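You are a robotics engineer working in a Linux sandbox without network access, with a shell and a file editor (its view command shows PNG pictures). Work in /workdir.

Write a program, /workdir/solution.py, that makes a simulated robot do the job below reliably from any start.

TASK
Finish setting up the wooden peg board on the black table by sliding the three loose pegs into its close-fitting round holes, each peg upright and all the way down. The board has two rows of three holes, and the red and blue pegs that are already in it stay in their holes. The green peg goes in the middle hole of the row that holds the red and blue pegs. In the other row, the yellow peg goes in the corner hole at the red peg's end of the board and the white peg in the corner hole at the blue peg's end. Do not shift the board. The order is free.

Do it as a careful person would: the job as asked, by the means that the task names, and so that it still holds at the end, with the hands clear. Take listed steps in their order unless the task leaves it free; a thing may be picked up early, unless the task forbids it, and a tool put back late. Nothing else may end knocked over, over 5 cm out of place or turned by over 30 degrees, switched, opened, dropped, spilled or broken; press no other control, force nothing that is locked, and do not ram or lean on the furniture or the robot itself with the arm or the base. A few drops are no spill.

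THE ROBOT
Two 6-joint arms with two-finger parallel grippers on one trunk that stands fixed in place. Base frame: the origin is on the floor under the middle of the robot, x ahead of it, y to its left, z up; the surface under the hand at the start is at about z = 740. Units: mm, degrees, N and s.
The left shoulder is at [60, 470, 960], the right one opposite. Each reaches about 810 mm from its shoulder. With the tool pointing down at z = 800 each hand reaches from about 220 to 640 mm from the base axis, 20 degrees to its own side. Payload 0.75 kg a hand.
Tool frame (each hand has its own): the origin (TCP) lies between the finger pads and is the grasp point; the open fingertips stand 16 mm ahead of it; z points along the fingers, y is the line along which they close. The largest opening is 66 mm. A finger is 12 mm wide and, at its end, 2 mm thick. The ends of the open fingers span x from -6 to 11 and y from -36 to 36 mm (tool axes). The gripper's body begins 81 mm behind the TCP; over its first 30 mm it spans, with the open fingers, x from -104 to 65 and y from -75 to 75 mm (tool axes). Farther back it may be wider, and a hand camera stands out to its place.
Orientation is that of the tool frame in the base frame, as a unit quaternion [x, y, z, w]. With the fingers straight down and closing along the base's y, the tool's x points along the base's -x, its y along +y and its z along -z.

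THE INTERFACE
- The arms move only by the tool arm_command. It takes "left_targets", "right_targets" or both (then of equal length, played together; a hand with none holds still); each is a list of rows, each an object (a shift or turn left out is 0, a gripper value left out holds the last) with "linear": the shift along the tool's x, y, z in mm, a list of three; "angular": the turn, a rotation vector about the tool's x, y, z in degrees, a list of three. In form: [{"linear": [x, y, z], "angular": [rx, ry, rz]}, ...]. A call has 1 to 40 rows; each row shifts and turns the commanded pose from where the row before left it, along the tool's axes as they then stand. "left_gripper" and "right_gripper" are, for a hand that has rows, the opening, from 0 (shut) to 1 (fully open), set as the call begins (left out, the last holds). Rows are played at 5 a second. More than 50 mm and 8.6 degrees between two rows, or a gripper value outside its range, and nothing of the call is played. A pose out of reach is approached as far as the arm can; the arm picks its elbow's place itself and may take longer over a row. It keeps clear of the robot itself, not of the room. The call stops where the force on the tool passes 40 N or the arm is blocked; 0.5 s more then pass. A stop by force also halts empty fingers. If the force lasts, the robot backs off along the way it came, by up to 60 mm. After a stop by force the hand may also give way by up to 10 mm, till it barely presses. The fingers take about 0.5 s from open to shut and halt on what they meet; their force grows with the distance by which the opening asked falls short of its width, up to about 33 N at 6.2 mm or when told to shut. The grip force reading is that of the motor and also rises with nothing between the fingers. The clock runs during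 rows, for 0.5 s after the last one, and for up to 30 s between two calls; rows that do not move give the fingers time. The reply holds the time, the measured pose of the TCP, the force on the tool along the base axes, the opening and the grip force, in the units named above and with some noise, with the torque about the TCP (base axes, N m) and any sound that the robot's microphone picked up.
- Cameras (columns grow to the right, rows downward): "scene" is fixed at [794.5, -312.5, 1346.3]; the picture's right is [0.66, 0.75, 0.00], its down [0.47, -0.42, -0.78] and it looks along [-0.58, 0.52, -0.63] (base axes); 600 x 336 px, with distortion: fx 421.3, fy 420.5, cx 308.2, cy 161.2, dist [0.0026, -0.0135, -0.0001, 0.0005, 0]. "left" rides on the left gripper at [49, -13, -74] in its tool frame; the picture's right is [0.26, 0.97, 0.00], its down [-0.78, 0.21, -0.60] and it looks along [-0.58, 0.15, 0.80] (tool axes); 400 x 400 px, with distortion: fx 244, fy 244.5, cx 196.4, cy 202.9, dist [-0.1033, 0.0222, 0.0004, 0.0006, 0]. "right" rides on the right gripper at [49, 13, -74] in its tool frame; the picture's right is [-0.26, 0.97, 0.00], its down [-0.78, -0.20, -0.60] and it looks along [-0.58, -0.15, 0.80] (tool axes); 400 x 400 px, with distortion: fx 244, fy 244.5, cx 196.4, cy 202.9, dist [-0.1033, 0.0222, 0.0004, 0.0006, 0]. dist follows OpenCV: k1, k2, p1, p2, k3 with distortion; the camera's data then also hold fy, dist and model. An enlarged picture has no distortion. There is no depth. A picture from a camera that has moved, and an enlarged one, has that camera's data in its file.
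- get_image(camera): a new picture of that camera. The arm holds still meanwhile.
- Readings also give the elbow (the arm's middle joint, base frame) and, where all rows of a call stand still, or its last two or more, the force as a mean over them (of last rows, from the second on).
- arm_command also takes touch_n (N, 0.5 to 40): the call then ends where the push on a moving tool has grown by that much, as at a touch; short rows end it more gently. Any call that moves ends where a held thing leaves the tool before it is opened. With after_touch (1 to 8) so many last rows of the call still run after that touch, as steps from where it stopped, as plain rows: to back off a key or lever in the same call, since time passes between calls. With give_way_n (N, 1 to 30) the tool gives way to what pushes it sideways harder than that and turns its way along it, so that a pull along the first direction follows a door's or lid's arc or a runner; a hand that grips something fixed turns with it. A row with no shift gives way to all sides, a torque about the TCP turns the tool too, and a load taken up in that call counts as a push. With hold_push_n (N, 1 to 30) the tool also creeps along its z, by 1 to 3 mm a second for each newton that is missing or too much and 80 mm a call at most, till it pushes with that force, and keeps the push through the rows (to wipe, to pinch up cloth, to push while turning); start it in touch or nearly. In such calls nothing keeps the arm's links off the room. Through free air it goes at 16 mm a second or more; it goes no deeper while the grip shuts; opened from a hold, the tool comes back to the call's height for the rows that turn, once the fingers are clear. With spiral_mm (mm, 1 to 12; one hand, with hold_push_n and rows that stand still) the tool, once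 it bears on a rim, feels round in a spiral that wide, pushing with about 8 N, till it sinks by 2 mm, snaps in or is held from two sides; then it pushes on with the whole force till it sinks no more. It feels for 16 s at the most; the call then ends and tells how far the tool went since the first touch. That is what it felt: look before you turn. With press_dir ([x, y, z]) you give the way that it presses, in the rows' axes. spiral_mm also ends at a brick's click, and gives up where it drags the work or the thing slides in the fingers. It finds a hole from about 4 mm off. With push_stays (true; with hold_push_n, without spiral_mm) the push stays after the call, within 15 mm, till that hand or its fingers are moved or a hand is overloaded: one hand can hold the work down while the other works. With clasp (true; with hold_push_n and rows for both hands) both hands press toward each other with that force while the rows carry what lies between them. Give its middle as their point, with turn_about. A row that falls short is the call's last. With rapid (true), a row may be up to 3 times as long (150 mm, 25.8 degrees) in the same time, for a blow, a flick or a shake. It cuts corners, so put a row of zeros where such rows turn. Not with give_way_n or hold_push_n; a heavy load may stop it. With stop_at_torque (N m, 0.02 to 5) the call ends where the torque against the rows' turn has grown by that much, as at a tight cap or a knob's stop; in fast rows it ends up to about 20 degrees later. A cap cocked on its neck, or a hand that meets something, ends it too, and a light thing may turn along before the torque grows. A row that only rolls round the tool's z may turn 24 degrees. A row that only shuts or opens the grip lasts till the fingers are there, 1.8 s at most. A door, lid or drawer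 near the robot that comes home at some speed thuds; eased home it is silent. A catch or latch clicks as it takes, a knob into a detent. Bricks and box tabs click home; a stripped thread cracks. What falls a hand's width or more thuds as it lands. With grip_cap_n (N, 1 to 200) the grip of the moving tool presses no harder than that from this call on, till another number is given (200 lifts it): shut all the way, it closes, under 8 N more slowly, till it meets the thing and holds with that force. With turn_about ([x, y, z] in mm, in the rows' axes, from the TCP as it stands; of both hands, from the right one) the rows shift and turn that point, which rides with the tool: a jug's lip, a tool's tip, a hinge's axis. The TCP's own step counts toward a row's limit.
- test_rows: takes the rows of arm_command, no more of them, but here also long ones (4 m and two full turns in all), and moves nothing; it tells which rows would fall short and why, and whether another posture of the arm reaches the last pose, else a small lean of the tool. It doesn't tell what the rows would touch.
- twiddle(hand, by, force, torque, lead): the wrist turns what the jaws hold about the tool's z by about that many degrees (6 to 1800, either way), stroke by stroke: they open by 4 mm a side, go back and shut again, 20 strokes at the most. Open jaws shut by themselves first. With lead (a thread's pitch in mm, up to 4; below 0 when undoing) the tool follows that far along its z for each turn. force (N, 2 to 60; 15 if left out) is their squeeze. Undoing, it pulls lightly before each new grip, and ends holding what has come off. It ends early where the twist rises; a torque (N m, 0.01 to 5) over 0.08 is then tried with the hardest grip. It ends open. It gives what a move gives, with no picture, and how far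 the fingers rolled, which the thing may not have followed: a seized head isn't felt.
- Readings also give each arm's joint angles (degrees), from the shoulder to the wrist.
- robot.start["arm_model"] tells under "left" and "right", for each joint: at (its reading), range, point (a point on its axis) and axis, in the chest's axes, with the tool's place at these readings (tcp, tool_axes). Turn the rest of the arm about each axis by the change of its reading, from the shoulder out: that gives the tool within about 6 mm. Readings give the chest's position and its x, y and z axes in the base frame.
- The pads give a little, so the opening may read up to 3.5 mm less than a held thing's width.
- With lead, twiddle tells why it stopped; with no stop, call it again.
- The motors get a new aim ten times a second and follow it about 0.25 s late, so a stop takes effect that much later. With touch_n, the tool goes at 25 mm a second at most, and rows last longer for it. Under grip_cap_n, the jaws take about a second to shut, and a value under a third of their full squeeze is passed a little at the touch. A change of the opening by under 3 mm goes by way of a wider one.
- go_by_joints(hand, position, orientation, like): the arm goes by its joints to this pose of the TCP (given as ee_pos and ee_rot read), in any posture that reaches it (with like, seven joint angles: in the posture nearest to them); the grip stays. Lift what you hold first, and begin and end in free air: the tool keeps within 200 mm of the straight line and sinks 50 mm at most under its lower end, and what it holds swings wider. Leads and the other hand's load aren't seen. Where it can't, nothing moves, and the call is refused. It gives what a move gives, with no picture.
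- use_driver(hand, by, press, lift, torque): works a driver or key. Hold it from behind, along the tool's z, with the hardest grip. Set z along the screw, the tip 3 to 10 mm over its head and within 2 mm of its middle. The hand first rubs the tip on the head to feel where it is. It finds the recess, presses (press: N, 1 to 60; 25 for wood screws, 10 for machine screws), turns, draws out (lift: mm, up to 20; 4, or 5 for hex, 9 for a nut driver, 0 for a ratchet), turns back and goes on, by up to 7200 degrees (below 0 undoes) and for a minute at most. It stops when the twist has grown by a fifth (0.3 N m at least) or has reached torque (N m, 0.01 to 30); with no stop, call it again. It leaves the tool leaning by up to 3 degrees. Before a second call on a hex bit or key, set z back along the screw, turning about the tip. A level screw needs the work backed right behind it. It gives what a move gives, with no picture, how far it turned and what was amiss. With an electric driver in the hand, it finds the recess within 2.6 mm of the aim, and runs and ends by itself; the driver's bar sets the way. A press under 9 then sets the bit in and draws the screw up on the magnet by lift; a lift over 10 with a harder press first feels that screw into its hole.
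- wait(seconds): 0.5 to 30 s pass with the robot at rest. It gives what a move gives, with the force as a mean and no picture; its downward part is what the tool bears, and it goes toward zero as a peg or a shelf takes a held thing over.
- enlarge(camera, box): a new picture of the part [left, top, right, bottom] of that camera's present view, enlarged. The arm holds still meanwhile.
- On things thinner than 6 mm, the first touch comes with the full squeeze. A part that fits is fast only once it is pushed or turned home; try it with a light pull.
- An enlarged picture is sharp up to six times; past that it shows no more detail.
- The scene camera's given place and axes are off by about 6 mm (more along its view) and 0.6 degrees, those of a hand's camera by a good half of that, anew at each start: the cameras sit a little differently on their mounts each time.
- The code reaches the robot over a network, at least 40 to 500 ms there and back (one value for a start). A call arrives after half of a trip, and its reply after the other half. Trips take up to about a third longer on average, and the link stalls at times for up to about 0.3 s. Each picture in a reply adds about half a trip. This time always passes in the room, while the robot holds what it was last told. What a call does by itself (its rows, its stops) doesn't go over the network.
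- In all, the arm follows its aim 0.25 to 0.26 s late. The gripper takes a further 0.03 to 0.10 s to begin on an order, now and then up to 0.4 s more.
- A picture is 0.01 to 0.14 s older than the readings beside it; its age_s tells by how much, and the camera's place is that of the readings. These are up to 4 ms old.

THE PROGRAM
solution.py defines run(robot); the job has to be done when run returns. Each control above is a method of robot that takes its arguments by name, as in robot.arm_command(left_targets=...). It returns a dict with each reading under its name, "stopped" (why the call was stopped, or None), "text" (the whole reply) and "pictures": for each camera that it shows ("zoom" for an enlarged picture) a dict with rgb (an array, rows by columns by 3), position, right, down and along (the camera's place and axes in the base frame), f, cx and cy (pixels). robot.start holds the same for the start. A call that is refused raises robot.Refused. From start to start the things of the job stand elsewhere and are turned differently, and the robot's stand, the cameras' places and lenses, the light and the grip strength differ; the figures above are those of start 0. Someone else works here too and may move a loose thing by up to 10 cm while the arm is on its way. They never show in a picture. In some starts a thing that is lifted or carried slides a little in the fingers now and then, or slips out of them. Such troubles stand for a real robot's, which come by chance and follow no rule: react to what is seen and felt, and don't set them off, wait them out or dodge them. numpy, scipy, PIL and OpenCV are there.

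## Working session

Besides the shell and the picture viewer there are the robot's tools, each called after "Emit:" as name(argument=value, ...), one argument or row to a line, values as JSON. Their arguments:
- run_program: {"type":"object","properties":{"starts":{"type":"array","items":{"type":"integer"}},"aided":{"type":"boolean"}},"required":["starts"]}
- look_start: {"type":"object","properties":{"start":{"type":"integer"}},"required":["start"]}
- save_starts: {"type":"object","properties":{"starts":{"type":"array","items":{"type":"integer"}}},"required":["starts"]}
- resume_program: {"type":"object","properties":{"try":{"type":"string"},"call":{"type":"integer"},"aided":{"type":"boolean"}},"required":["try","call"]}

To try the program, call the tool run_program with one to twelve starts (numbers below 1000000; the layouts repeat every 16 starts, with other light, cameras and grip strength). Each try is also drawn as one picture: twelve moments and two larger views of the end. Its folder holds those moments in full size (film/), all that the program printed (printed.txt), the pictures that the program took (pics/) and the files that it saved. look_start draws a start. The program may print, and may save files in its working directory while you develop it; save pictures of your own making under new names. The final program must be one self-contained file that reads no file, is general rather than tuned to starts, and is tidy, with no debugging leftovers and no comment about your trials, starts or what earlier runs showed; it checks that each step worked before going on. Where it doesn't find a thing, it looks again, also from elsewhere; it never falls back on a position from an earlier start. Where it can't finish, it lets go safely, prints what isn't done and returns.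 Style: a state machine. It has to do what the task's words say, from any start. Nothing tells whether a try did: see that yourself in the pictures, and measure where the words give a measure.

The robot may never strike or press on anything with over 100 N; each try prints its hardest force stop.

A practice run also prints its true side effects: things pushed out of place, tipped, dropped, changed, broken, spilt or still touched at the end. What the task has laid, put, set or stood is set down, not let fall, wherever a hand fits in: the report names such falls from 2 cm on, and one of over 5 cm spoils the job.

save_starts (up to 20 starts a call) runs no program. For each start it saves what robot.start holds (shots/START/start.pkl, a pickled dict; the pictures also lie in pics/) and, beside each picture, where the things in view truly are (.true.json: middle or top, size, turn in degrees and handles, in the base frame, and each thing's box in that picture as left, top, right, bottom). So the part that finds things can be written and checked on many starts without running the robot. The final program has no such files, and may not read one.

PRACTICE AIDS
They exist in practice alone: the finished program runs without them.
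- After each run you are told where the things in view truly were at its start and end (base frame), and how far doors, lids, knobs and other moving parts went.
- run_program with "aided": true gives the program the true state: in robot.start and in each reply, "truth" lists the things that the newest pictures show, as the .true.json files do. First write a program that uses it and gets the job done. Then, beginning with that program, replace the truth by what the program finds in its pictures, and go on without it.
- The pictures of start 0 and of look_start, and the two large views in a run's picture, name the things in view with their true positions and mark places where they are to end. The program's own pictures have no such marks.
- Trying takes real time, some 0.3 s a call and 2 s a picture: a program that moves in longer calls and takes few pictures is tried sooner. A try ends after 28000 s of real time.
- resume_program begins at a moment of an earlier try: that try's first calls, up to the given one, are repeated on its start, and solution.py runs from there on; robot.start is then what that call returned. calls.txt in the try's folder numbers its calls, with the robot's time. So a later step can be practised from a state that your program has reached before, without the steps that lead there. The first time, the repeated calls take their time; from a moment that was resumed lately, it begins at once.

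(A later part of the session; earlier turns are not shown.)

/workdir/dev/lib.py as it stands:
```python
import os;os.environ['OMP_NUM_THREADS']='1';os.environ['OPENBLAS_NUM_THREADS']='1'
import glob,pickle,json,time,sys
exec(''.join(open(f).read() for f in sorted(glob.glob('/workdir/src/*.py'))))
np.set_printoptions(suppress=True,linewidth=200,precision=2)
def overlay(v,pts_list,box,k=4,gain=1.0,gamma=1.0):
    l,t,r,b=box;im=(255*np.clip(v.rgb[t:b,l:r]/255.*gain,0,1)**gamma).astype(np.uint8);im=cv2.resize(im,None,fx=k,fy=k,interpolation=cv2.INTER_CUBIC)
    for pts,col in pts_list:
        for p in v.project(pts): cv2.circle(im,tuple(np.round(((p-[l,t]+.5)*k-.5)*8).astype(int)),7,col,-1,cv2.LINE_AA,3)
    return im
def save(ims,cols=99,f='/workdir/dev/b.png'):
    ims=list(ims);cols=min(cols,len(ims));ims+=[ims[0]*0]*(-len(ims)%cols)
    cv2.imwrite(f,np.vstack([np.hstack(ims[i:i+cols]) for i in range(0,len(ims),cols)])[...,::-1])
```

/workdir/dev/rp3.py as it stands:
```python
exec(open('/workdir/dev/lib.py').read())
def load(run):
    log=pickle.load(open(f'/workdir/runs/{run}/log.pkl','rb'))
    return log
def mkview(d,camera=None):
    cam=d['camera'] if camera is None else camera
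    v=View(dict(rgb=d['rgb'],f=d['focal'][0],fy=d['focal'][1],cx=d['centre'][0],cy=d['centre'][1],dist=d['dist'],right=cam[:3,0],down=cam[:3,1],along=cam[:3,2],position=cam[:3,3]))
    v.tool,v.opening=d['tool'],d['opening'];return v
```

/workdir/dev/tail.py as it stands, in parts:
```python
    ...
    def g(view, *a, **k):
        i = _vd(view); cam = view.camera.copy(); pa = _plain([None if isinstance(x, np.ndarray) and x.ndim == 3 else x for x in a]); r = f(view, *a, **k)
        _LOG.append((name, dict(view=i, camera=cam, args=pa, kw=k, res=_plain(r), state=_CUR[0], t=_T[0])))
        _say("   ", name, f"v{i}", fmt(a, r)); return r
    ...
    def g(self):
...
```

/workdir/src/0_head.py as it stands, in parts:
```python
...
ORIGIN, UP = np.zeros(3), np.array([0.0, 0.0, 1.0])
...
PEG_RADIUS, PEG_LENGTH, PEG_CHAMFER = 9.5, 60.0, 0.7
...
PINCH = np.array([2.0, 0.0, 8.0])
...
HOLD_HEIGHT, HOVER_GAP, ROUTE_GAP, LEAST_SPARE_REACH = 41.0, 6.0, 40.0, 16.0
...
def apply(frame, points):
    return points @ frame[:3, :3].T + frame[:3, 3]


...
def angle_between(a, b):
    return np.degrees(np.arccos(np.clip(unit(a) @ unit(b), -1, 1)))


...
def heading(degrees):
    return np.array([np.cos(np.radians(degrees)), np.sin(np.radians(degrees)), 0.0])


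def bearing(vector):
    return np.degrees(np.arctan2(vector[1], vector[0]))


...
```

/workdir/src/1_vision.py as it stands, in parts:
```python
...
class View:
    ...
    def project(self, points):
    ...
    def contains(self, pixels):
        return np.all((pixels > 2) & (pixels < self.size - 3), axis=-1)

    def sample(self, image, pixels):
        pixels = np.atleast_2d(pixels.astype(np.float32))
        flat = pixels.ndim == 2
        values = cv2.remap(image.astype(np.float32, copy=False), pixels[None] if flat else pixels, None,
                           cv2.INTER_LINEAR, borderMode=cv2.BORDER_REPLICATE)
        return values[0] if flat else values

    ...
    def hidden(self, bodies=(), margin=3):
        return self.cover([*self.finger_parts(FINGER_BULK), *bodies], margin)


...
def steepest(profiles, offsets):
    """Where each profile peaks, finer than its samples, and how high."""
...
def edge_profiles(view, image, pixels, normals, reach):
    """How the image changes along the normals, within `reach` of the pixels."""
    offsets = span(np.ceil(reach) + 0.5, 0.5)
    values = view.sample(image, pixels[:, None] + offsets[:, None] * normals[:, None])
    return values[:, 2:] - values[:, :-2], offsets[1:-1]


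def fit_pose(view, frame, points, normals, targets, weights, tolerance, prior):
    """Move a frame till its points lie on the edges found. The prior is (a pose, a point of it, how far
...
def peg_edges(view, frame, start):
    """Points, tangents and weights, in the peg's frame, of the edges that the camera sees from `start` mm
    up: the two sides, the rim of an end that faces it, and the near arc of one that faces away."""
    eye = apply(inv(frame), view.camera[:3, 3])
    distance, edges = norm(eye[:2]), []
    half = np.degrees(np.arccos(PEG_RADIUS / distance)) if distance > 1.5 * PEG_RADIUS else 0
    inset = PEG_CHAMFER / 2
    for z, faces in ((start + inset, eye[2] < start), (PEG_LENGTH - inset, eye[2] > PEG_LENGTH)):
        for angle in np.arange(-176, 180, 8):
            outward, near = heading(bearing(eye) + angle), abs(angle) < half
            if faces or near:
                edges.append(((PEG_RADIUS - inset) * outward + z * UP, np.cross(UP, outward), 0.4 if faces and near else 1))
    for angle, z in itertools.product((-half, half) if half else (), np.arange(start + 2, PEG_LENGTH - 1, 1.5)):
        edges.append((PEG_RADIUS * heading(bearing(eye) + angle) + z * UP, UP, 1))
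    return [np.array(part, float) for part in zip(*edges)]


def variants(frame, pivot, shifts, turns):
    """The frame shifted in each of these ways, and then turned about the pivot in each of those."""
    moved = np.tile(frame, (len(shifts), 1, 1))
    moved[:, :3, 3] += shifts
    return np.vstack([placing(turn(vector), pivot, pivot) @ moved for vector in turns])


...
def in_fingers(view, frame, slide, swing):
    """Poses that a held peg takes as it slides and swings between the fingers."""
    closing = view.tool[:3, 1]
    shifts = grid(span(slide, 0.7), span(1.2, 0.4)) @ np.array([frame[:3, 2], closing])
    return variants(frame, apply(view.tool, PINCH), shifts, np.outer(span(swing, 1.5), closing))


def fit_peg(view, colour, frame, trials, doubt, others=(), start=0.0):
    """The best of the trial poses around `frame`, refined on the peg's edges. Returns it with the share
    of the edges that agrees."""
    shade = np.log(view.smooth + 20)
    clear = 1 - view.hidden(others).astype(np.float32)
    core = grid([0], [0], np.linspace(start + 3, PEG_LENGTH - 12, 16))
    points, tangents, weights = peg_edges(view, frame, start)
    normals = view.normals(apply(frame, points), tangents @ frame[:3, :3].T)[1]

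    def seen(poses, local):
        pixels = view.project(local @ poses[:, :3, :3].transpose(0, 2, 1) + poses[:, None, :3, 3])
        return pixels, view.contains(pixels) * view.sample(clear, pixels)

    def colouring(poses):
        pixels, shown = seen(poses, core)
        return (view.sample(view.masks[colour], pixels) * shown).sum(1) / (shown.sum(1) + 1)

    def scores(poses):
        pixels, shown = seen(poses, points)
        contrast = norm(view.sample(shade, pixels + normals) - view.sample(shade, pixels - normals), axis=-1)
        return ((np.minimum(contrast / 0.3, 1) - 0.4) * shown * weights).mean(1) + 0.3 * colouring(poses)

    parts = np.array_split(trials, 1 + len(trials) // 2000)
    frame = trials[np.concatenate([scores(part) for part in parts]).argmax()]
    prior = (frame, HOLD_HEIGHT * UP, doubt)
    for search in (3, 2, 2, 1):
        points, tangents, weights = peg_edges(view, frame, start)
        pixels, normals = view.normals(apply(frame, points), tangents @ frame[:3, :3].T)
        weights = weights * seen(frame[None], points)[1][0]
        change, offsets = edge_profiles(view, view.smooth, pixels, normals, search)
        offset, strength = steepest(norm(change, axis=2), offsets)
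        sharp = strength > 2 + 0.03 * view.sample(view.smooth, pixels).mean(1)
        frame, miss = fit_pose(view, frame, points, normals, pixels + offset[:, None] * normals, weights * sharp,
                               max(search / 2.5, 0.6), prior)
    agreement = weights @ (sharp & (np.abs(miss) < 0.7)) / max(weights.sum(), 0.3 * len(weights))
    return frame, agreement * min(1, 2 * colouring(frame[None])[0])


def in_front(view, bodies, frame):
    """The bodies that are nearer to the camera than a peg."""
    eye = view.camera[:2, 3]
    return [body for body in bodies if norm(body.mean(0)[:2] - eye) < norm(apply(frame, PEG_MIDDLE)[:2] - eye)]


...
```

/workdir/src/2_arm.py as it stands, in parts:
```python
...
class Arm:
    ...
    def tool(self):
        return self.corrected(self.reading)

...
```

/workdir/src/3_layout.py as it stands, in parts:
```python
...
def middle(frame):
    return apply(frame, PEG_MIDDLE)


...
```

View /workdir/dev/scenes0.png

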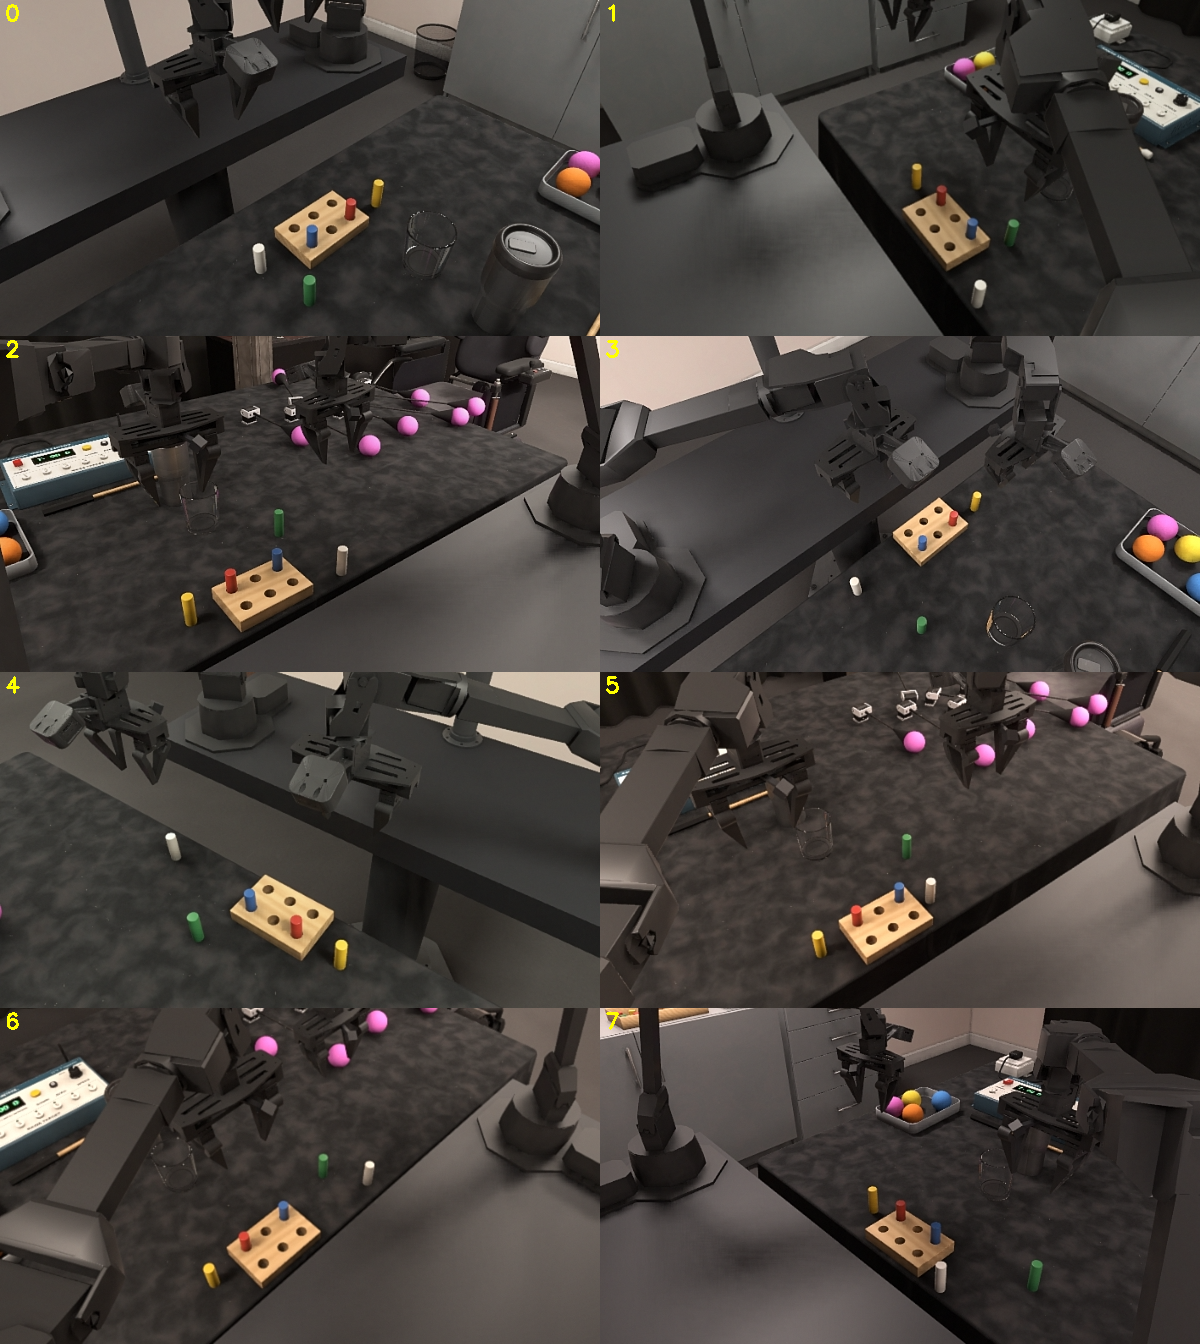

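```bash
cd /workdir; python3 - <<'E'
import json,glob
for s in range(16):
    d=json.load(open(f'shots/{s}/pics/000_scene.true.json'))
    o=[]
    for t in d['things']:
        if 'centre' not in t or t['centre'][2]==776: continue
        p=t['centre']
        o.append(f"{t['name'][-6:]}({p[0]:.0f},{p[1]:.0f})" + (f"y{t['yaw']:.0f}" if 'board' in t['name'] else ''))
    print(s,' '.join(o))
E
cat dev/t_plan.py; cat runs/005_start0/trace.txt | cut -c1-150 | head -60 | tail -32
```

```text
0 en peg(518,-67) en peg(444,180) en peg(416,-88)  board(424,50)y-90 umbler(595,130)
1 en peg(419,27) en peg(350,244) en peg(288,-39) e ball(690,443)  board(330,114)y-90 e ball(684,516) e ball(753,513) l tray(750,480) umbler(595,80)
2 en peg(467,-34) en peg(350,225) en peg(294,-59)  board(330,95)y-90 umbler(595,80) lid(730,80) el mug(730,80)
3 en peg(433,-97) en peg(300,200) en peg(282,-147)  board(280,70)y-90 umbler(545,30) lid(680,30) el mug(680,30) e ball(640,393) e ball(634,466)
4 en peg(490,-180) en peg(400,46) en peg(378,-347)  board(380,-84)y-90 umbler(645,30) m ball(676,-501) et rod(752,-496) lid(780,30)
5 en peg(461,-72) en peg(350,201) en peg(332,-37)  board(330,71)y-90 umbler(595,80)
6 en peg(338,-146) en peg(300,175) en peg(257,-199)  board(280,45)y-90 m ball(576,-451) umbler(545,80) et rod(652,-446) lid(680,80)
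7 en peg(408,-194) en peg(350,170) en peg(289,-81)  board(330,40)y-90 umbler(595,30) e ball(690,393) el mug(730,30) e ball(684,466)
8 en peg(479,35) en peg(350,299) en peg(305,48)  board(330,169)y-90 e ball(690,493) e ball(684,566) umbler(595,130) lid(730,130) e ball(753,563) l tray(750,530) el mug(730,130)
9 en peg(459,-62) en peg(350,168) en peg(326,-206)  board(330,38)y-90 umbler(595,80) lid(730,80) el mug(730,80)
10 en peg(429,-125) en peg(359,130) en peg(283,-153)  board(339,0)y-90 umbler(545,80) lid(680,80) el mug(680,80)
11 en peg(543,-182) en peg(446,130) en peg(421,-143)  board(426,0)y-90 umbler(595,80) m ball(626,-451) lid(730,80) et rod(702,-446) el mug(730,80)
12 en peg(517,-56) en peg(400,172) en peg(367,-173)  board(380,42)y-90 umbler(645,80)
13 en peg(563,-216) en peg(436,80) en peg(388,-295)  board(416,-50)y-90 m ball(676,-501) umbler(645,30) et rod(752,-496)
14 en peg(511,-33) en peg(381,180) en peg(328,-84)  board(361,50)y-90 umbler(595,130) lid(730,130) el mug(730,130)
15 en peg(394,-145) en peg(300,135) en peg(245,-136)  board(280,5)y-90 umbler(545,30) lid(680,30) el mug(680,30) m ball(576,-501)
exec(open('/workdir/dev/lib.py').read())
class R: pass
for s in range(16):
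    d=pickle.load(open(f'/workdir/shots/{s}/start.pkl','rb'));r=R();r.start=d
    th=json.load(open(f'/workdir/shots/{s}/pics/000_scene.true.json'))['things']
    pegs=np.array([t['centre'] for t in th if t['name']=='wooden peg' and t['centre'][2]<773]);B=np.array([t['centre'] for t in th if t['name']=='peg board'][0])
    if s==0: j=Job(r)
    L=j.layout=Layout();L.board=Board(pose(position=[B[0],B[1],766]),1)
    L.loose={c:pose(position=[p[0],p[1],740]) for c,p in zip(('green','yellow','white'),pegs)}
    o=f'{s:2d}';t0=time.time()
    for c in LOOSE:
        p=j.direct_plan(c,L.loose[c])
        if p is None: o+=f' | {c} NONE'
        else:
            ch=p[1].chain;c2,t2=L.best_tool(ch,c,L.board.seat(c),p[2],PLACE_OPENING)
            az=lambda t:wrapped(bearing(t[:3,1])-90-bearing(t[:3,3]-ch.shoulder))
            o+=f' | {c[0]} {p[1].side[0]} {p[0]:.0f} lean{angle_between(p[2][:3,2],-UP):.0f} sp{ch.spare_reach(p[3]):.0f}/{ch.spare_reach(t2):.0f} gap{L.clearance(p[3],PICK_OPENING,c):.0f}/{L.clearance(t2,PLACE_OPENING,c):.0f} az{az(p[3]):.0f}/{az(t2):.0f} r{len(L.route(L.loose[c][:3,3]+44*UP,L.board.mouth(c)+18*UP,c))}'
        L.loose.pop(c);L.seated.append(c)
    print(o,f'{time.time()-t0:.1f}s')cat: runs/005_start0/trace.txt: No such file or directory
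```

```bash
cd /workdir; python3 - <<'E'
import re
s=open('src/1_vision.py').read()
s=s.replace('''    """Points, tangents and weights, in the peg's frame, of the edges that the camera sees from `start` mm
    up: the two sides, the rim of an end that faces it, and the near arc of one that faces away."""''','''    """Points, tangents and weights, in the peg's frame, of the edges that the camera sees from `start` mm
    up: the two sides, the rim of an end that faces it, and the near arc of one that faces away."""''')
s=s.replace('''    for z, faces in ((start + inset, eye[2] < start), (PEG_LENGTH - inset, eye[2] > PEG_LENGTH)):
        for angle in np.arange(-176, 180, 8):
            outward, near = heading(bearing(eye) + angle), abs(angle) < half
            if faces or near:
''','''    for z, faces in ((inset, eye[2] < 0), (PEG_LENGTH - inset, eye[2] > PEG_LENGTH)):
        for angle in np.arange(-176, 180, 8):
            outward, near = heading(bearing(eye) + angle), abs(angle) < half
            if z > start and (faces or near):
''')
s=s.replace("np.arange(start + 2, PEG_LENGTH - 1, 1.5)","np.arange(start + 2, PEG_LENGTH - 1, 2.2)")
s=s.replace('''    clear = 1 - view.hidden(others).astype(np.float32)
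    core =''','''    clear = 1 - view.hidden(others).astype(np.float32)
    tinted = cv2.dilate(view.masks[colour].astype(np.float32), np.ones((5, 5), np.uint8))
    core =''')
s=s.replace('''        return ((np.minimum(contrast / 0.3, 1) - 0.4) * shown * weights).mean(1) + 0.3 * colouring(poses)''','''        edge = np.minimum(contrast / 0.3, 1) * (0.4 + 0.6 * view.sample(tinted, pixels))
        return ((edge - 0.3) * shown * weights).mean(1) + 0.3 * colouring(poses)''')
s=s.replace('''def in_front(''','''def fit_held_peg(view, colour, frame, start):
    """A peg between the fingers: near where it was if it fits well there, or else wherever it has slid."""
    near = fit_peg(view, colour, frame, in_fingers(view, frame, 3.5, 4.5), (1.5, 3.0), start=start)
    if near[1] > 0.75:
        return near
    far = fit_peg(view, colour, frame, in_fingers(view, frame, 28.0, 45.0), (1.5, 3.0), start=start)
    return far if far[1] > near[1] + 0.05 else near


def in_front(''')
open('src/1_vision.py','w').write(s)
E
cat > dev/q3.py <<'E'
exec(open('/workdir/dev/rp3.py').read())
log=load(sys.argv[1])
fits=[e for k,e in log if k=='fit_peg' and e['state'] in('carry','align','lift')]
grip=None;rng=np.random.default_rng(0);seen=set()
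for e in fits:
    if e['view'] in seen: continue
    seen.add(e['view'])
    v=mkview(log[e['view']][1]);c=e['args'][0]
    if e['state']=='lift' and c!=globals().get('pc'): grip=inv(v.tool)@e['args'][1]
    pc=c;t0=time.time()
    fr,ag=fit_held_peg(v,c,v.tool@grip,0);g=inv(v.tool)@fr;t1=time.time()-t0
    o=[]
    for sl,sw in((8,0),(-8,0),(15,12),(-14,-20),(2,25)):
        p=variants(fr,apply(v.tool,PINCH),[sl*fr[:3,2]],[sw*v.tool[:3,1]])[0]
        f2,a2=fit_held_peg(v,c,p,0);o.append(norm((f2-fr)[:3,3]))
    f3,a3=fit_held_peg(v,c,fr,20)
    print(e['view'],c,e['state'],g[:3,3],'%.1f ag %.2f'%(angle_between(g[:3,2],-UP),ag),'t%.2f'%t1,np.round(o,1),'nofoot',np.round((f3-fr)[:3,3],1),'%.2f'%a3);grip=g
E
python3 dev/q3.py 006_start0
```

```text
56 green lift [18.56 -0.82 46.06] 23.8 ag 0.92 t0.17 [0.2 0.2 0.2 0.3 0.3] nofoot [-0.5  0.2  0.1] 0.90
62 green carry [18.67 -0.7  45.8 ] 23.5 ag 0.94 t0.06 [0.1 0.1 0.1 0.1 0.1] nofoot [-0.4  0.1  0. ] 0.87
67 green carry [18.72 -0.65 45.69] 23.3 ag 0.94 t0.10 [0. 0. 0. 0. 0.] nofoot [-0.8 -1.6 -0.1] 0.96
73 green carry [18.35 -0.69 45.88] 22.9 ag 0.89 t0.10 [10.9  6.7 10.5 11.2  0.4] nofoot [-0.6 -2.1 -0.1] 0.95
87 green align [18.68 -0.7  45.94] 24.0 ag 0.78 t0.08 [0.4 0.4 0.4 0.4 0.4] nofoot [-0.6 -1.2 -0.1] 0.91
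101 green align [18.71 -0.85 46.5 ] 25.5 ag 0.89 t0.09 [0.2 0.2 0.2 0.2 0.2] nofoot [-0.4 -0.5  0.1] 1.00
115 green align [18.86 -0.8  46.58] 25.9 ag 0.87 t0.06 [0.1 0.1 0.1 0.1 0.1] nofoot [ 0.1  0.2 -0.1] 0.92
129 green align [18.73 -0.85 46.78] 26.0 ag 0.87 t0.11 [11.6 11.5 11.6 11.7  0. ] nofoot [-0.1  0.   0. ] 0.95
195 white lift [12.07 -0.51 49.13] 13.6 ag 0.99 t0.11 [0.  0.1 0.  0.1 0. ] nofoot [-0.5 -0.4 -0.1] 0.90
201 white carry [11.93 -0.5  49.34] 13.7 ag 0.84 t0.08 [0.3 0.3 0.3 0.  0.1] nofoot [ 0.4  0.  -0.2] 0.83
206 white carry [11.91 -0.71 49.63] 14.1 ag 0.95 t0.12 [0.  0.  0.1 0.1 0.1] nofoot [ 0.5  0.2 -0.1] 0.84
211 white align [11.88 -0.68 49.96] 14.4 ag 0.79 t0.07 [0.4 0.3 0.2 0.2 0.2] nofoot [ 0.3  0.5 -0.1] 0.94
226 white align [11.88 -0.66 49.94] 14.2 ag 0.93 t0.11 [0.1 0.1 0.  0.1 0. ] nofoot [ 0.5  0.2 -0. ] 0.93
241 white align [11.88 -0.66 49.73] 14.0 ag 0.98 t0.11 [0.1 0.  0.  0.1 0.1] nofoot [ 0.6  0.4 -0.1] 0.90
255 white align [11.91 -0.65 49.55] 13.8 ag 0.96 t0.10 [0.1 0.  0.  0.1 0. ] nofoot [ 0.6  0.4 -0.2] 0.89
265 white align [11.86 -0.68 49.56] 13.9 ag 0.97 t0.10 [0.  0.1 0.  0.1 0.1] nofoot [ 0.4  0.3 -0.1] 0.85
277 white align [11.91 -0.52 49.52] 13.7 ag 0.91 t0.09 [0. 0. 0. 0. 0.] nofoot [ 0.6  0.4 -0.3] 0.93
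350 yellow lift [ 8.    0.1  48.72] 9.0 ag 0.95 t0.10 [0.2 0.2 0.2 0.3 0.1] nofoot [-1.5  0.7 -0.4] 0.79
355 yellow carry [ 7.74  0.02 48.89] 8.8 ag 0.81 t0.09 [0.2 0.1 0.2 0.1 0.2] nofoot [ 0.8 -0.9  0.2] 0.90
360 yellow carry [ 7.72 -0.02 49.45] 9.5 ag 0.78 t0.08 [0.2 8.  0.3 0.2 0.2] nofoot [ 1.4 -1.1  0.3] 0.88
374 yellow align [ 7.8  -0.03 49.29] 9.4 ag 0.91 t0.10 [0.1 0.  0.1 0.1 0.2] nofoot [ 0.2 -0.3  0. ] 0.85
382 yellow align [ 7.81 -0.02 49.31] 9.5 ag 0.89 t0.09 [0.  0.1 0.1 0.1 0. ] nofoot [ 0.3 -0.4  0.1] 0.85
392 yellow align [ 7.71  0.32 49.79] 10.0 ag 0.89 t0.12 [0.5 0.4 0.5 0.3 0.4] nofoot [ 1.5 -1.   0.1] 0.91
406 yellow align [ 7.65  0.37 50.05] 10.4 ag 0.95 t0.07 [0.  0.1 0.  0.  0. ] nofoot [ 2.1 -1.   0.1] 0.94
413 yellow align [ 7.66  0.36 50.16] 10.4 ag 0.91 t0.08 [0.1 0.1 0.1 0.1 0.1] nofoot [ 2.4 -0.8  0. ] 0.95
419 yellow align [ 7.62  0.31 50.42] 10.6 ag 0.94 t0.11 [0.1 0.1 0.1 0.1 0.1] nofoot [ 0.1 -0.1 -0.2] 0.89
```

```bash
cd /workdir; cat > dev/q4.py <<'E'
exec(open('/workdir/dev/rp3.py').read())
log=load('006_start0');ims=[]
for vid,c,g0,sl,sw in((73,'green',None,8,0),(129,'green',None,8,0),(360,'yellow',None,-8,0)):
    e=[e for k,e in log if k=='fit_peg' and e['view']==vid][0];v=mkview(log[vid][1])
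    fr,ag=fit_held_peg(v,c,e['args'][1],0)
    p=variants(fr,apply(v.tool,PINCH),[sl*fr[:3,2]],[sw*v.tool[:3,1]])[0]
    n=fit_peg(v,c,p,in_fingers(v,p,3.5,4.5),(1.5,3.));f=fit_peg(v,c,p,in_fingers(v,p,28,45),(1.5,3.))
    print(ag,n[1],f[1],(inv(v.tool)@f[0])[:3,3],(inv(v.tool)@fr)[:3,3])
    cc=v.project(middle(fr)).astype(int);box=(cc[0]-65,cc[1]-75,cc[0]+65,cc[1]+105)
    ims.append(overlay(v,[(apply(f[0],peg_edges(v,f[0],0)[0]),(255,0,0)),(apply(fr,peg_edges(v,fr,0)[0]),(0,255,255))],box,3))
    v.rgb=np.dstack([v.masks[c]*255]*3).astype(np.uint8);ims.append(overlay(v,[],box,3))
save(ims,4)
E
python3 dev/q4.py
```

```text
0.9043962372816279 0.5586795288186533 0.6385096978401216 [16.02 -2.77 56.23] [18.33 -0.69 45.89]
0.8577463780222926 0.4569732937685459 0.6018937132133412 [15.83 -1.63 58.04] [18.74 -0.84 46.8 ]
0.7349343548836813 0.7724401913875598 0.7282902354303358 [ 7.71  0.05 49.58] [ 7.75 -0.06 49.35]
```

View /workdir/dev/b.png

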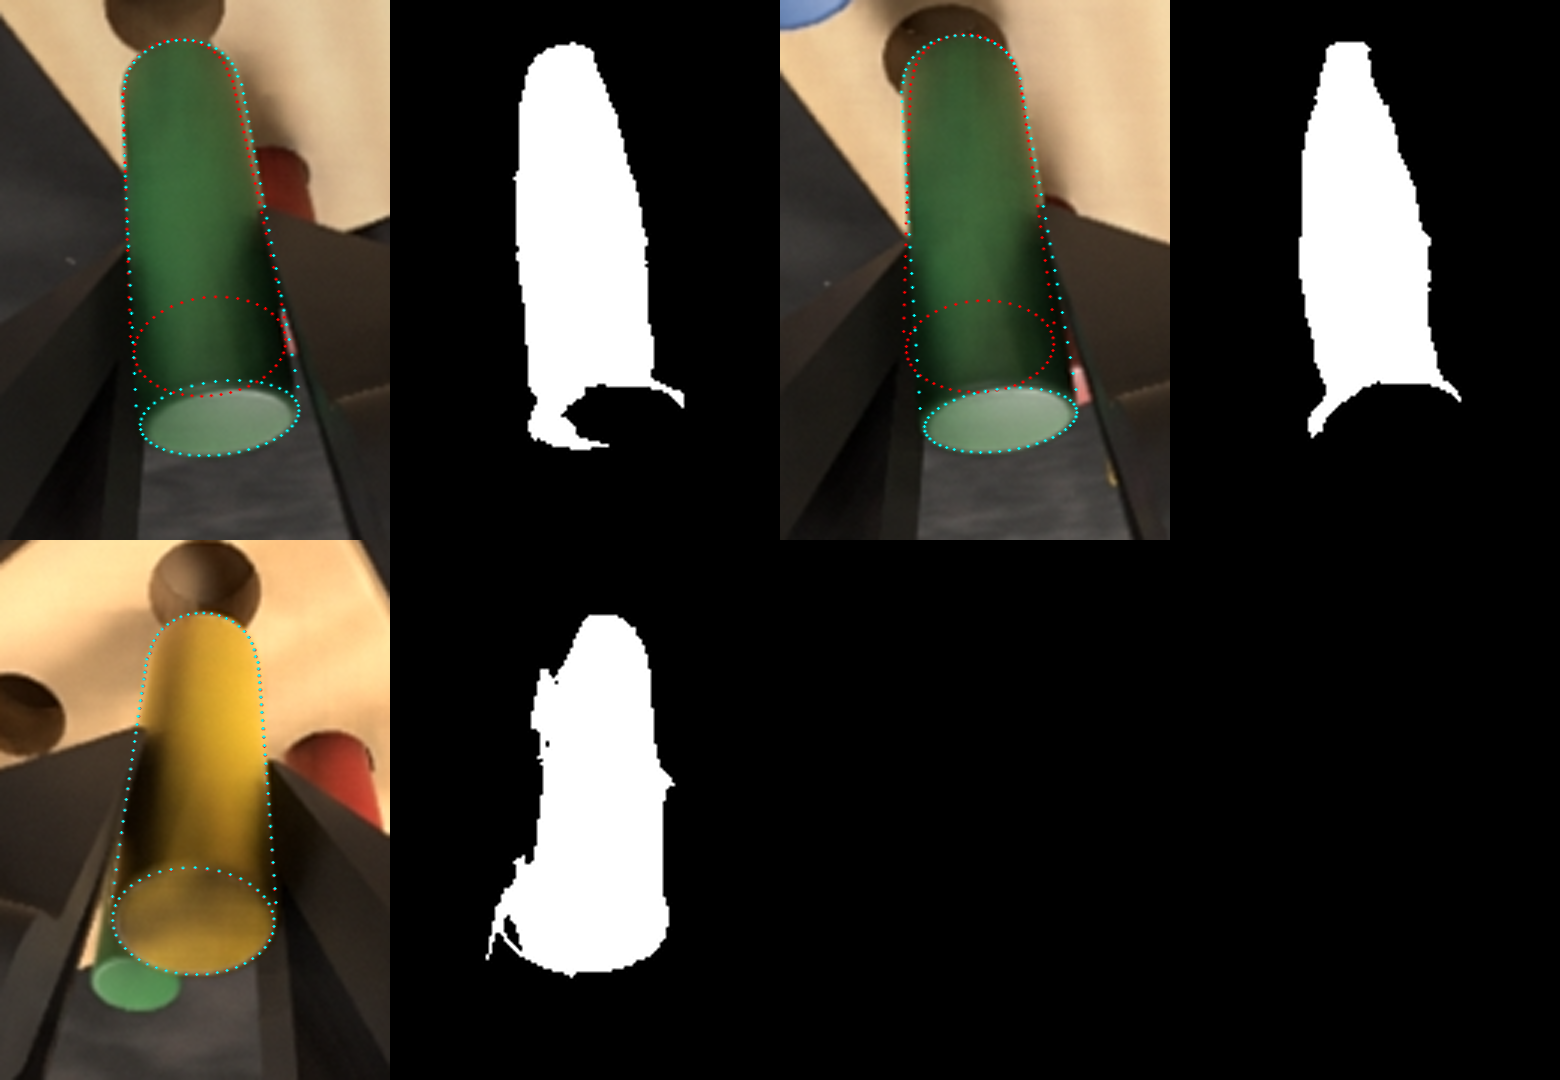

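```bash
cd /workdir; python3 - <<'E'
s=open('src/1_vision.py').read()
a=s.index('def fit_peg(');b=s.index('def fit_held_peg')
s=s[:a]+'''def fit_peg(view, colour, frame, trials, doubt, others=(), start=0.0):
    """The best of the trial poses around `frame`, refined on the peg's edges. Returns it with the share
    of the edges that agrees."""
    shade = np.log(view.smooth + 20)
    clear = 1 - view.hidden(others).astype(np.float32)
    facing = PEG_RADIUS * heading(bearing(apply(inv(frame), view.camera[:3, 3])))
    front = facing + np.outer(np.linspace(start + 2, PEG_LENGTH - 4, 16), UP)
    points, tangents, weights = peg_edges(view, frame, start)
    normals = view.normals(apply(frame, points), tangents @ frame[:3, :3].T)[1]

    def seen(poses, local):
        pixels = view.project(local @ poses[:, :3, :3].transpose(0, 2, 1) + poses[:, None, :3, 3])
        return pixels, view.contains(pixels) * view.sample(clear, pixels)

    def colouring(poses):
        pixels, shown = seen(poses, front)
        return (view.sample(view.masks[colour], pixels) * shown).sum(1) / (shown.sum(1) + 1)

    def scores(poses):
        pixels, shown = seen(poses, points)
        contrast = norm(view.sample(shade, pixels + normals) - view.sample(shade, pixels - normals), axis=-1)
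        return ((np.minimum(contrast / 0.3, 1) - 0.4) * shown * weights).mean(1) + 0.5 * colouring(poses)

    parts = np.array_split(trials, 1 + len(trials) // 2000)
    frame = trials[np.concatenate([scores(part) for part in parts]).argmax()]
    prior = (frame, HOLD_HEIGHT * UP, doubt)
    for search in (3, 2, 1, 2):
        points, tangents, weights = peg_edges(view, frame, start)
        pixels, normals = view.normals(apply(frame, points), tangents @ frame[:3, :3].T)
        weights = weights * seen(frame[None], points)[1][0]
        change, offsets = edge_profiles(view, view.smooth, pixels, normals, search)
        offset, strength = steepest(norm(change, axis=2), offsets)
        sharp = strength > 2 + 0.03 * view.sample(view.smooth, pixels).mean(1)
        frame, miss = fit_pose(view, frame, points, normals, pixels + offset[:, None] * normals, weights * sharp,
                               max(search / 3, 0.6), prior)
    agreement = weights @ (sharp & (np.abs(miss) < 0.7)) / max(weights.sum(), 0.3 * len(weights))
    return frame, agreement * min(1, 2 * colouring(frame[None])[0])


'''+s[b:]
s=s.replace('''    if near[1] > 0.75:
        return near
''','')
open('src/1_vision.py','w').write(s)
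E
python3 dev/q3.py 006_start0
```

```text
56 green lift [18.57 -0.82 46.02] 23.7 ag 0.92 t2.15 [0.2 0.2 0.2 0.2 0.2] nofoot [-0.4  0.2  0.1] 0.90
62 green carry [18.67 -0.7  45.74] 23.3 ag 0.93 t2.10 [0.1 0.1 0.1 0.1 0.1] nofoot [-0.2  0.2  0. ] 0.82
67 green carry [18.72 -0.67 45.63] 23.2 ag 0.93 t1.45 [0. 0. 0. 0. 0.] nofoot [-0.8 -1.6 -0.1] 0.97
73 green carry [18.33 -0.75 45.8 ] 22.7 ag 0.83 t1.82 [0.  0.  0.  0.  0.2] nofoot [-0.7 -2.2 -0. ] 0.93
87 green align [18.63 -0.67 45.78] 23.3 ag 0.73 t1.89 [0.1 0.2 0.1 0.1 0.5] nofoot [-0.7 -1.7 -0.1] 0.91
101 green align [18.66 -0.76 46.  ] 24.0 ag 0.75 t1.94 [0.5 0.5 0.6 0.6 0.5] nofoot [-0.8 -1.4 -0.1] 0.93
115 green align [18.97 -0.76 46.37] 25.7 ag 0.82 t1.92 [0.2 0.2 0.3 0.2 0.2] nofoot [ 0.1  0.2 -0.1] 0.91
129 green align [18.74 -0.83 46.75] 25.9 ag 0.86 t2.07 [0.1 0.1 0.1 0.1 0.1] nofoot [-0.1  0.  -0. ] 0.95
195 white lift [12.08 -0.5  49.11] 13.6 ag 0.97 t1.66 [0.  0.  0.2 0.1 0. ] nofoot [-0.5 -0.4 -0.1] 0.89
201 white carry [11.89 -0.49 49.33] 13.6 ag 0.84 t1.67 [0.1 0.2 0.1 0.1 0.1] nofoot [ 0.5 -0.  -0.2] 0.88
206 white carry [11.9  -0.7  49.64] 14.1 ag 0.95 t1.82 [0.1 0.1 0.1 0.1 0.2] nofoot [ 0.4  0.2 -0.1] 0.83
211 white align [11.88 -0.68 49.95] 14.4 ag 0.77 t1.44 [0.2 0.3 0.2 0.1 0.2] nofoot [ 0.3  0.5 -0.1] 0.90
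226 white align [11.89 -0.66 49.93] 14.2 ag 0.91 t2.02 [0.1 0.  0.  0.1 0.1] nofoot [ 0.5  0.3 -0.1] 0.93
241 white align [11.89 -0.65 49.72] 13.9 ag 0.96 t1.74 [0.1 0.  0.  0.1 0.1] nofoot [ 0.6  0.5 -0.2] 0.94
255 white align [11.92 -0.65 49.55] 13.8 ag 0.96 t1.62 [0.1 0.  0.  0.  0. ] nofoot [ 0.6  0.4 -0.1] 0.88
265 white align [11.86 -0.67 49.54] 13.9 ag 0.95 t2.07 [0.  0.1 0.  0.  0.1] nofoot [ 0.6  0.3 -0.1] 0.85
277 white align [11.92 -0.51 49.51] 13.8 ag 0.90 t2.07 [0. 0. 0. 0. 0.] nofoot [ 0.7  0.5 -0.3] 0.94
350 yellow lift [ 8.01  0.09 48.72] 9.1 ag 0.95 t1.68 [0.1 0.2 0.1 0.2 0.3] nofoot [-1.5  0.8 -0.5] 0.81
355 yellow carry [ 7.74  0.01 48.94] 8.9 ag 0.79 t2.00 [0.1 0.1 0.1 0.3 0. ] nofoot [ 0.3 -0.6  0.1] 0.87
360 yellow carry [ 7.73 -0.03 49.4 ] 9.5 ag 0.69 t2.05 [0.2 9.  0.2 0.3 0.3] nofoot [ 1.3 -1.2  0.3] 0.87
374 yellow align [ 7.81 -0.01 49.32] 9.5 ag 0.84 t1.61 [0.1 0.2 0.1 0.2 0.2] nofoot [ 0.2 -0.4  0. ] 0.85
382 yellow align [ 7.77  0.03 49.31] 9.5 ag 0.80 t1.92 [0.1 0.  0.  0.2 0.2] nofoot [ 0.1 -0.3 -0. ] 0.81
392 yellow align [ 7.74  0.32 49.76] 10.0 ag 0.88 t1.68 [0.5 0.5 0.5 0.4 0.4] nofoot [ 1.9 -1.2 -0. ] 0.84
406 yellow align [ 7.73  0.34 49.84] 10.3 ag 0.94 t1.66 [0.2 0.2 0.1 0.3 0.2] nofoot [ 2.  -1.   0.1] 0.89
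413 yellow align [ 7.65  0.36 50.09] 10.3 ag 0.90 t1.88 [0.1 0.1 0.1 0.2 0.1] nofoot [ 2.4 -0.8 -0. ] 0.94
419 yellow align [ 7.62  0.33 50.44] 10.7 ag 0.92 t1.89 [0.1 0.1 0.1 0.  0.1] nofoot [ 2.2 -1.5 -0.3] 0.91
```

```bash
cd /workdir; python3 - <<'E'
import pickle
log=pickle.load(open('runs/006_start0/log.pkl','rb'))
c=[e for k,e in log if k=='call']
print(c[20]['rep']['text']);print(list(c[20]['rep']))
import collections
print(collections.Counter(str(e['rep'].get('stopped')) for e in c))
ex=collections.Counter()
for e in c:
    for l in e['rep']['text'].split('\n'):
        if not l.startswith(('left_','right_','t:','chest')): ex[l[:150]]+=1
print(ex.most_common(12))
import numpy as np
print(max(np.linalg.norm(e['rep'][s+'_ft_force']) for e in c for s in('left','right') if s+'_ft_force' in e['rep']))
E
grep -v "^ *$" runs/005_start0/printed.txt | sort | uniq -c | sort -rn | head -8 | cut -c1-250; head -5 runs/005_start0/calls.txt
```

```text
t: 57.5
left_ee_pos: [328.4, 451.6, 996.4]
left_ee_rot: [0.006, 1.0, 0.01, -0.001]
left_ft_force: [3.5, 0.0, -0.5]
left_mean force: [4.02, -0.67, -1.09]
left_ft_torque: [0.04, -0.04, -0.01]
left_grip_width: 65.9
left_grasp_force: 0.1
left_joint angles: [4.8, -15.4, 0.0, 118.7, -1.2, 77.0, 4.3]
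left_elbow: [36.0, 470.4, 1264.4]
right_ee_pos: [518.7, -69.8, 789.6]
right_ee_rot: [-0.334, 0.917, 0.081, 0.203]
right_ft_force: [-8.2, -7.6, 3.2]
right_mean force: [-8.18, -6.85, 3.25]
right_ft_torque: [0.23, -0.15, 0.0]
right_grip_width: 17.9
right_grasp_force: 33.0
right_joint angles: [41.0, 47.8, 0.0, 71.5, 0.6, 35.5, 0.5]
right_elbow: [256.7, -297.3, 1116.9]
right joints allow a turn about the tool's z of: [170.0, -170.0]
chest position: [0.1, -0.0, 960.0]
chest axes: [[1.0, 0.0, 0.0], [0.0, 1.0, 0.0], [0.0, 0.0, 1.0]]
['stopped', 'text', 't', 'left_ee_pos', 'left_ee_rot', 'left_ft_force', 'left_mean force', 'left_ft_torque', 'left_grip_width', 'left_grasp_force', 'left_joint angles', 'left_elbow', 'right_ee_pos', 'right_ee_rot', 'right_ft_force', 'right_mean force', 'right_ft_torque', 'right_grip_width', 'right_grasp_force', 'right_joint angles', 'right_elbow', "right joints allow a turn about the tool's z of", 'chest position', 'chest axes']
Counter({'None': 301})
[('taken', 68), ("left joints allow a turn about the tool's z of: [170.0, -170.0]", 64), ("right joints allow a turn about the tool's z of: [180.0, -170.0]", 60), ("right joints allow a turn about the tool's z of: [210.0, -130.0]", 37), ("right joints allow a turn about the tool's z of: [170.0, -170.0]", 16), ("right joints allow a turn about the tool's z of: [180.0, -160.0]", 13), ("left joints allow a turn about the tool's z of: [180.0, -170.0]", 11), ("right joints allow a turn about the tool's z of: [200.0, -140.0]", 8), ("left joints allow a turn about the tool's z of: [170.0, -180.0]", 8), ("right joints allow a turn about the tool's z of: [220.0, -130.0]", 7), ("right joints allow a turn about the tool's z of: [210.0, -140.0]", 6), ("right joints allow a turn about the tool's z of: [190.0, -150.0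]", 2)]
35.42386201418473
  18531 A move was cut short: row 1 steps farther than a row can; nothing moved
1 5.6 s arm_command
2 9.6 s arm_command
3 9.9 s get_image
4 15.2 s arm_command
5 15.5 s get_image
```

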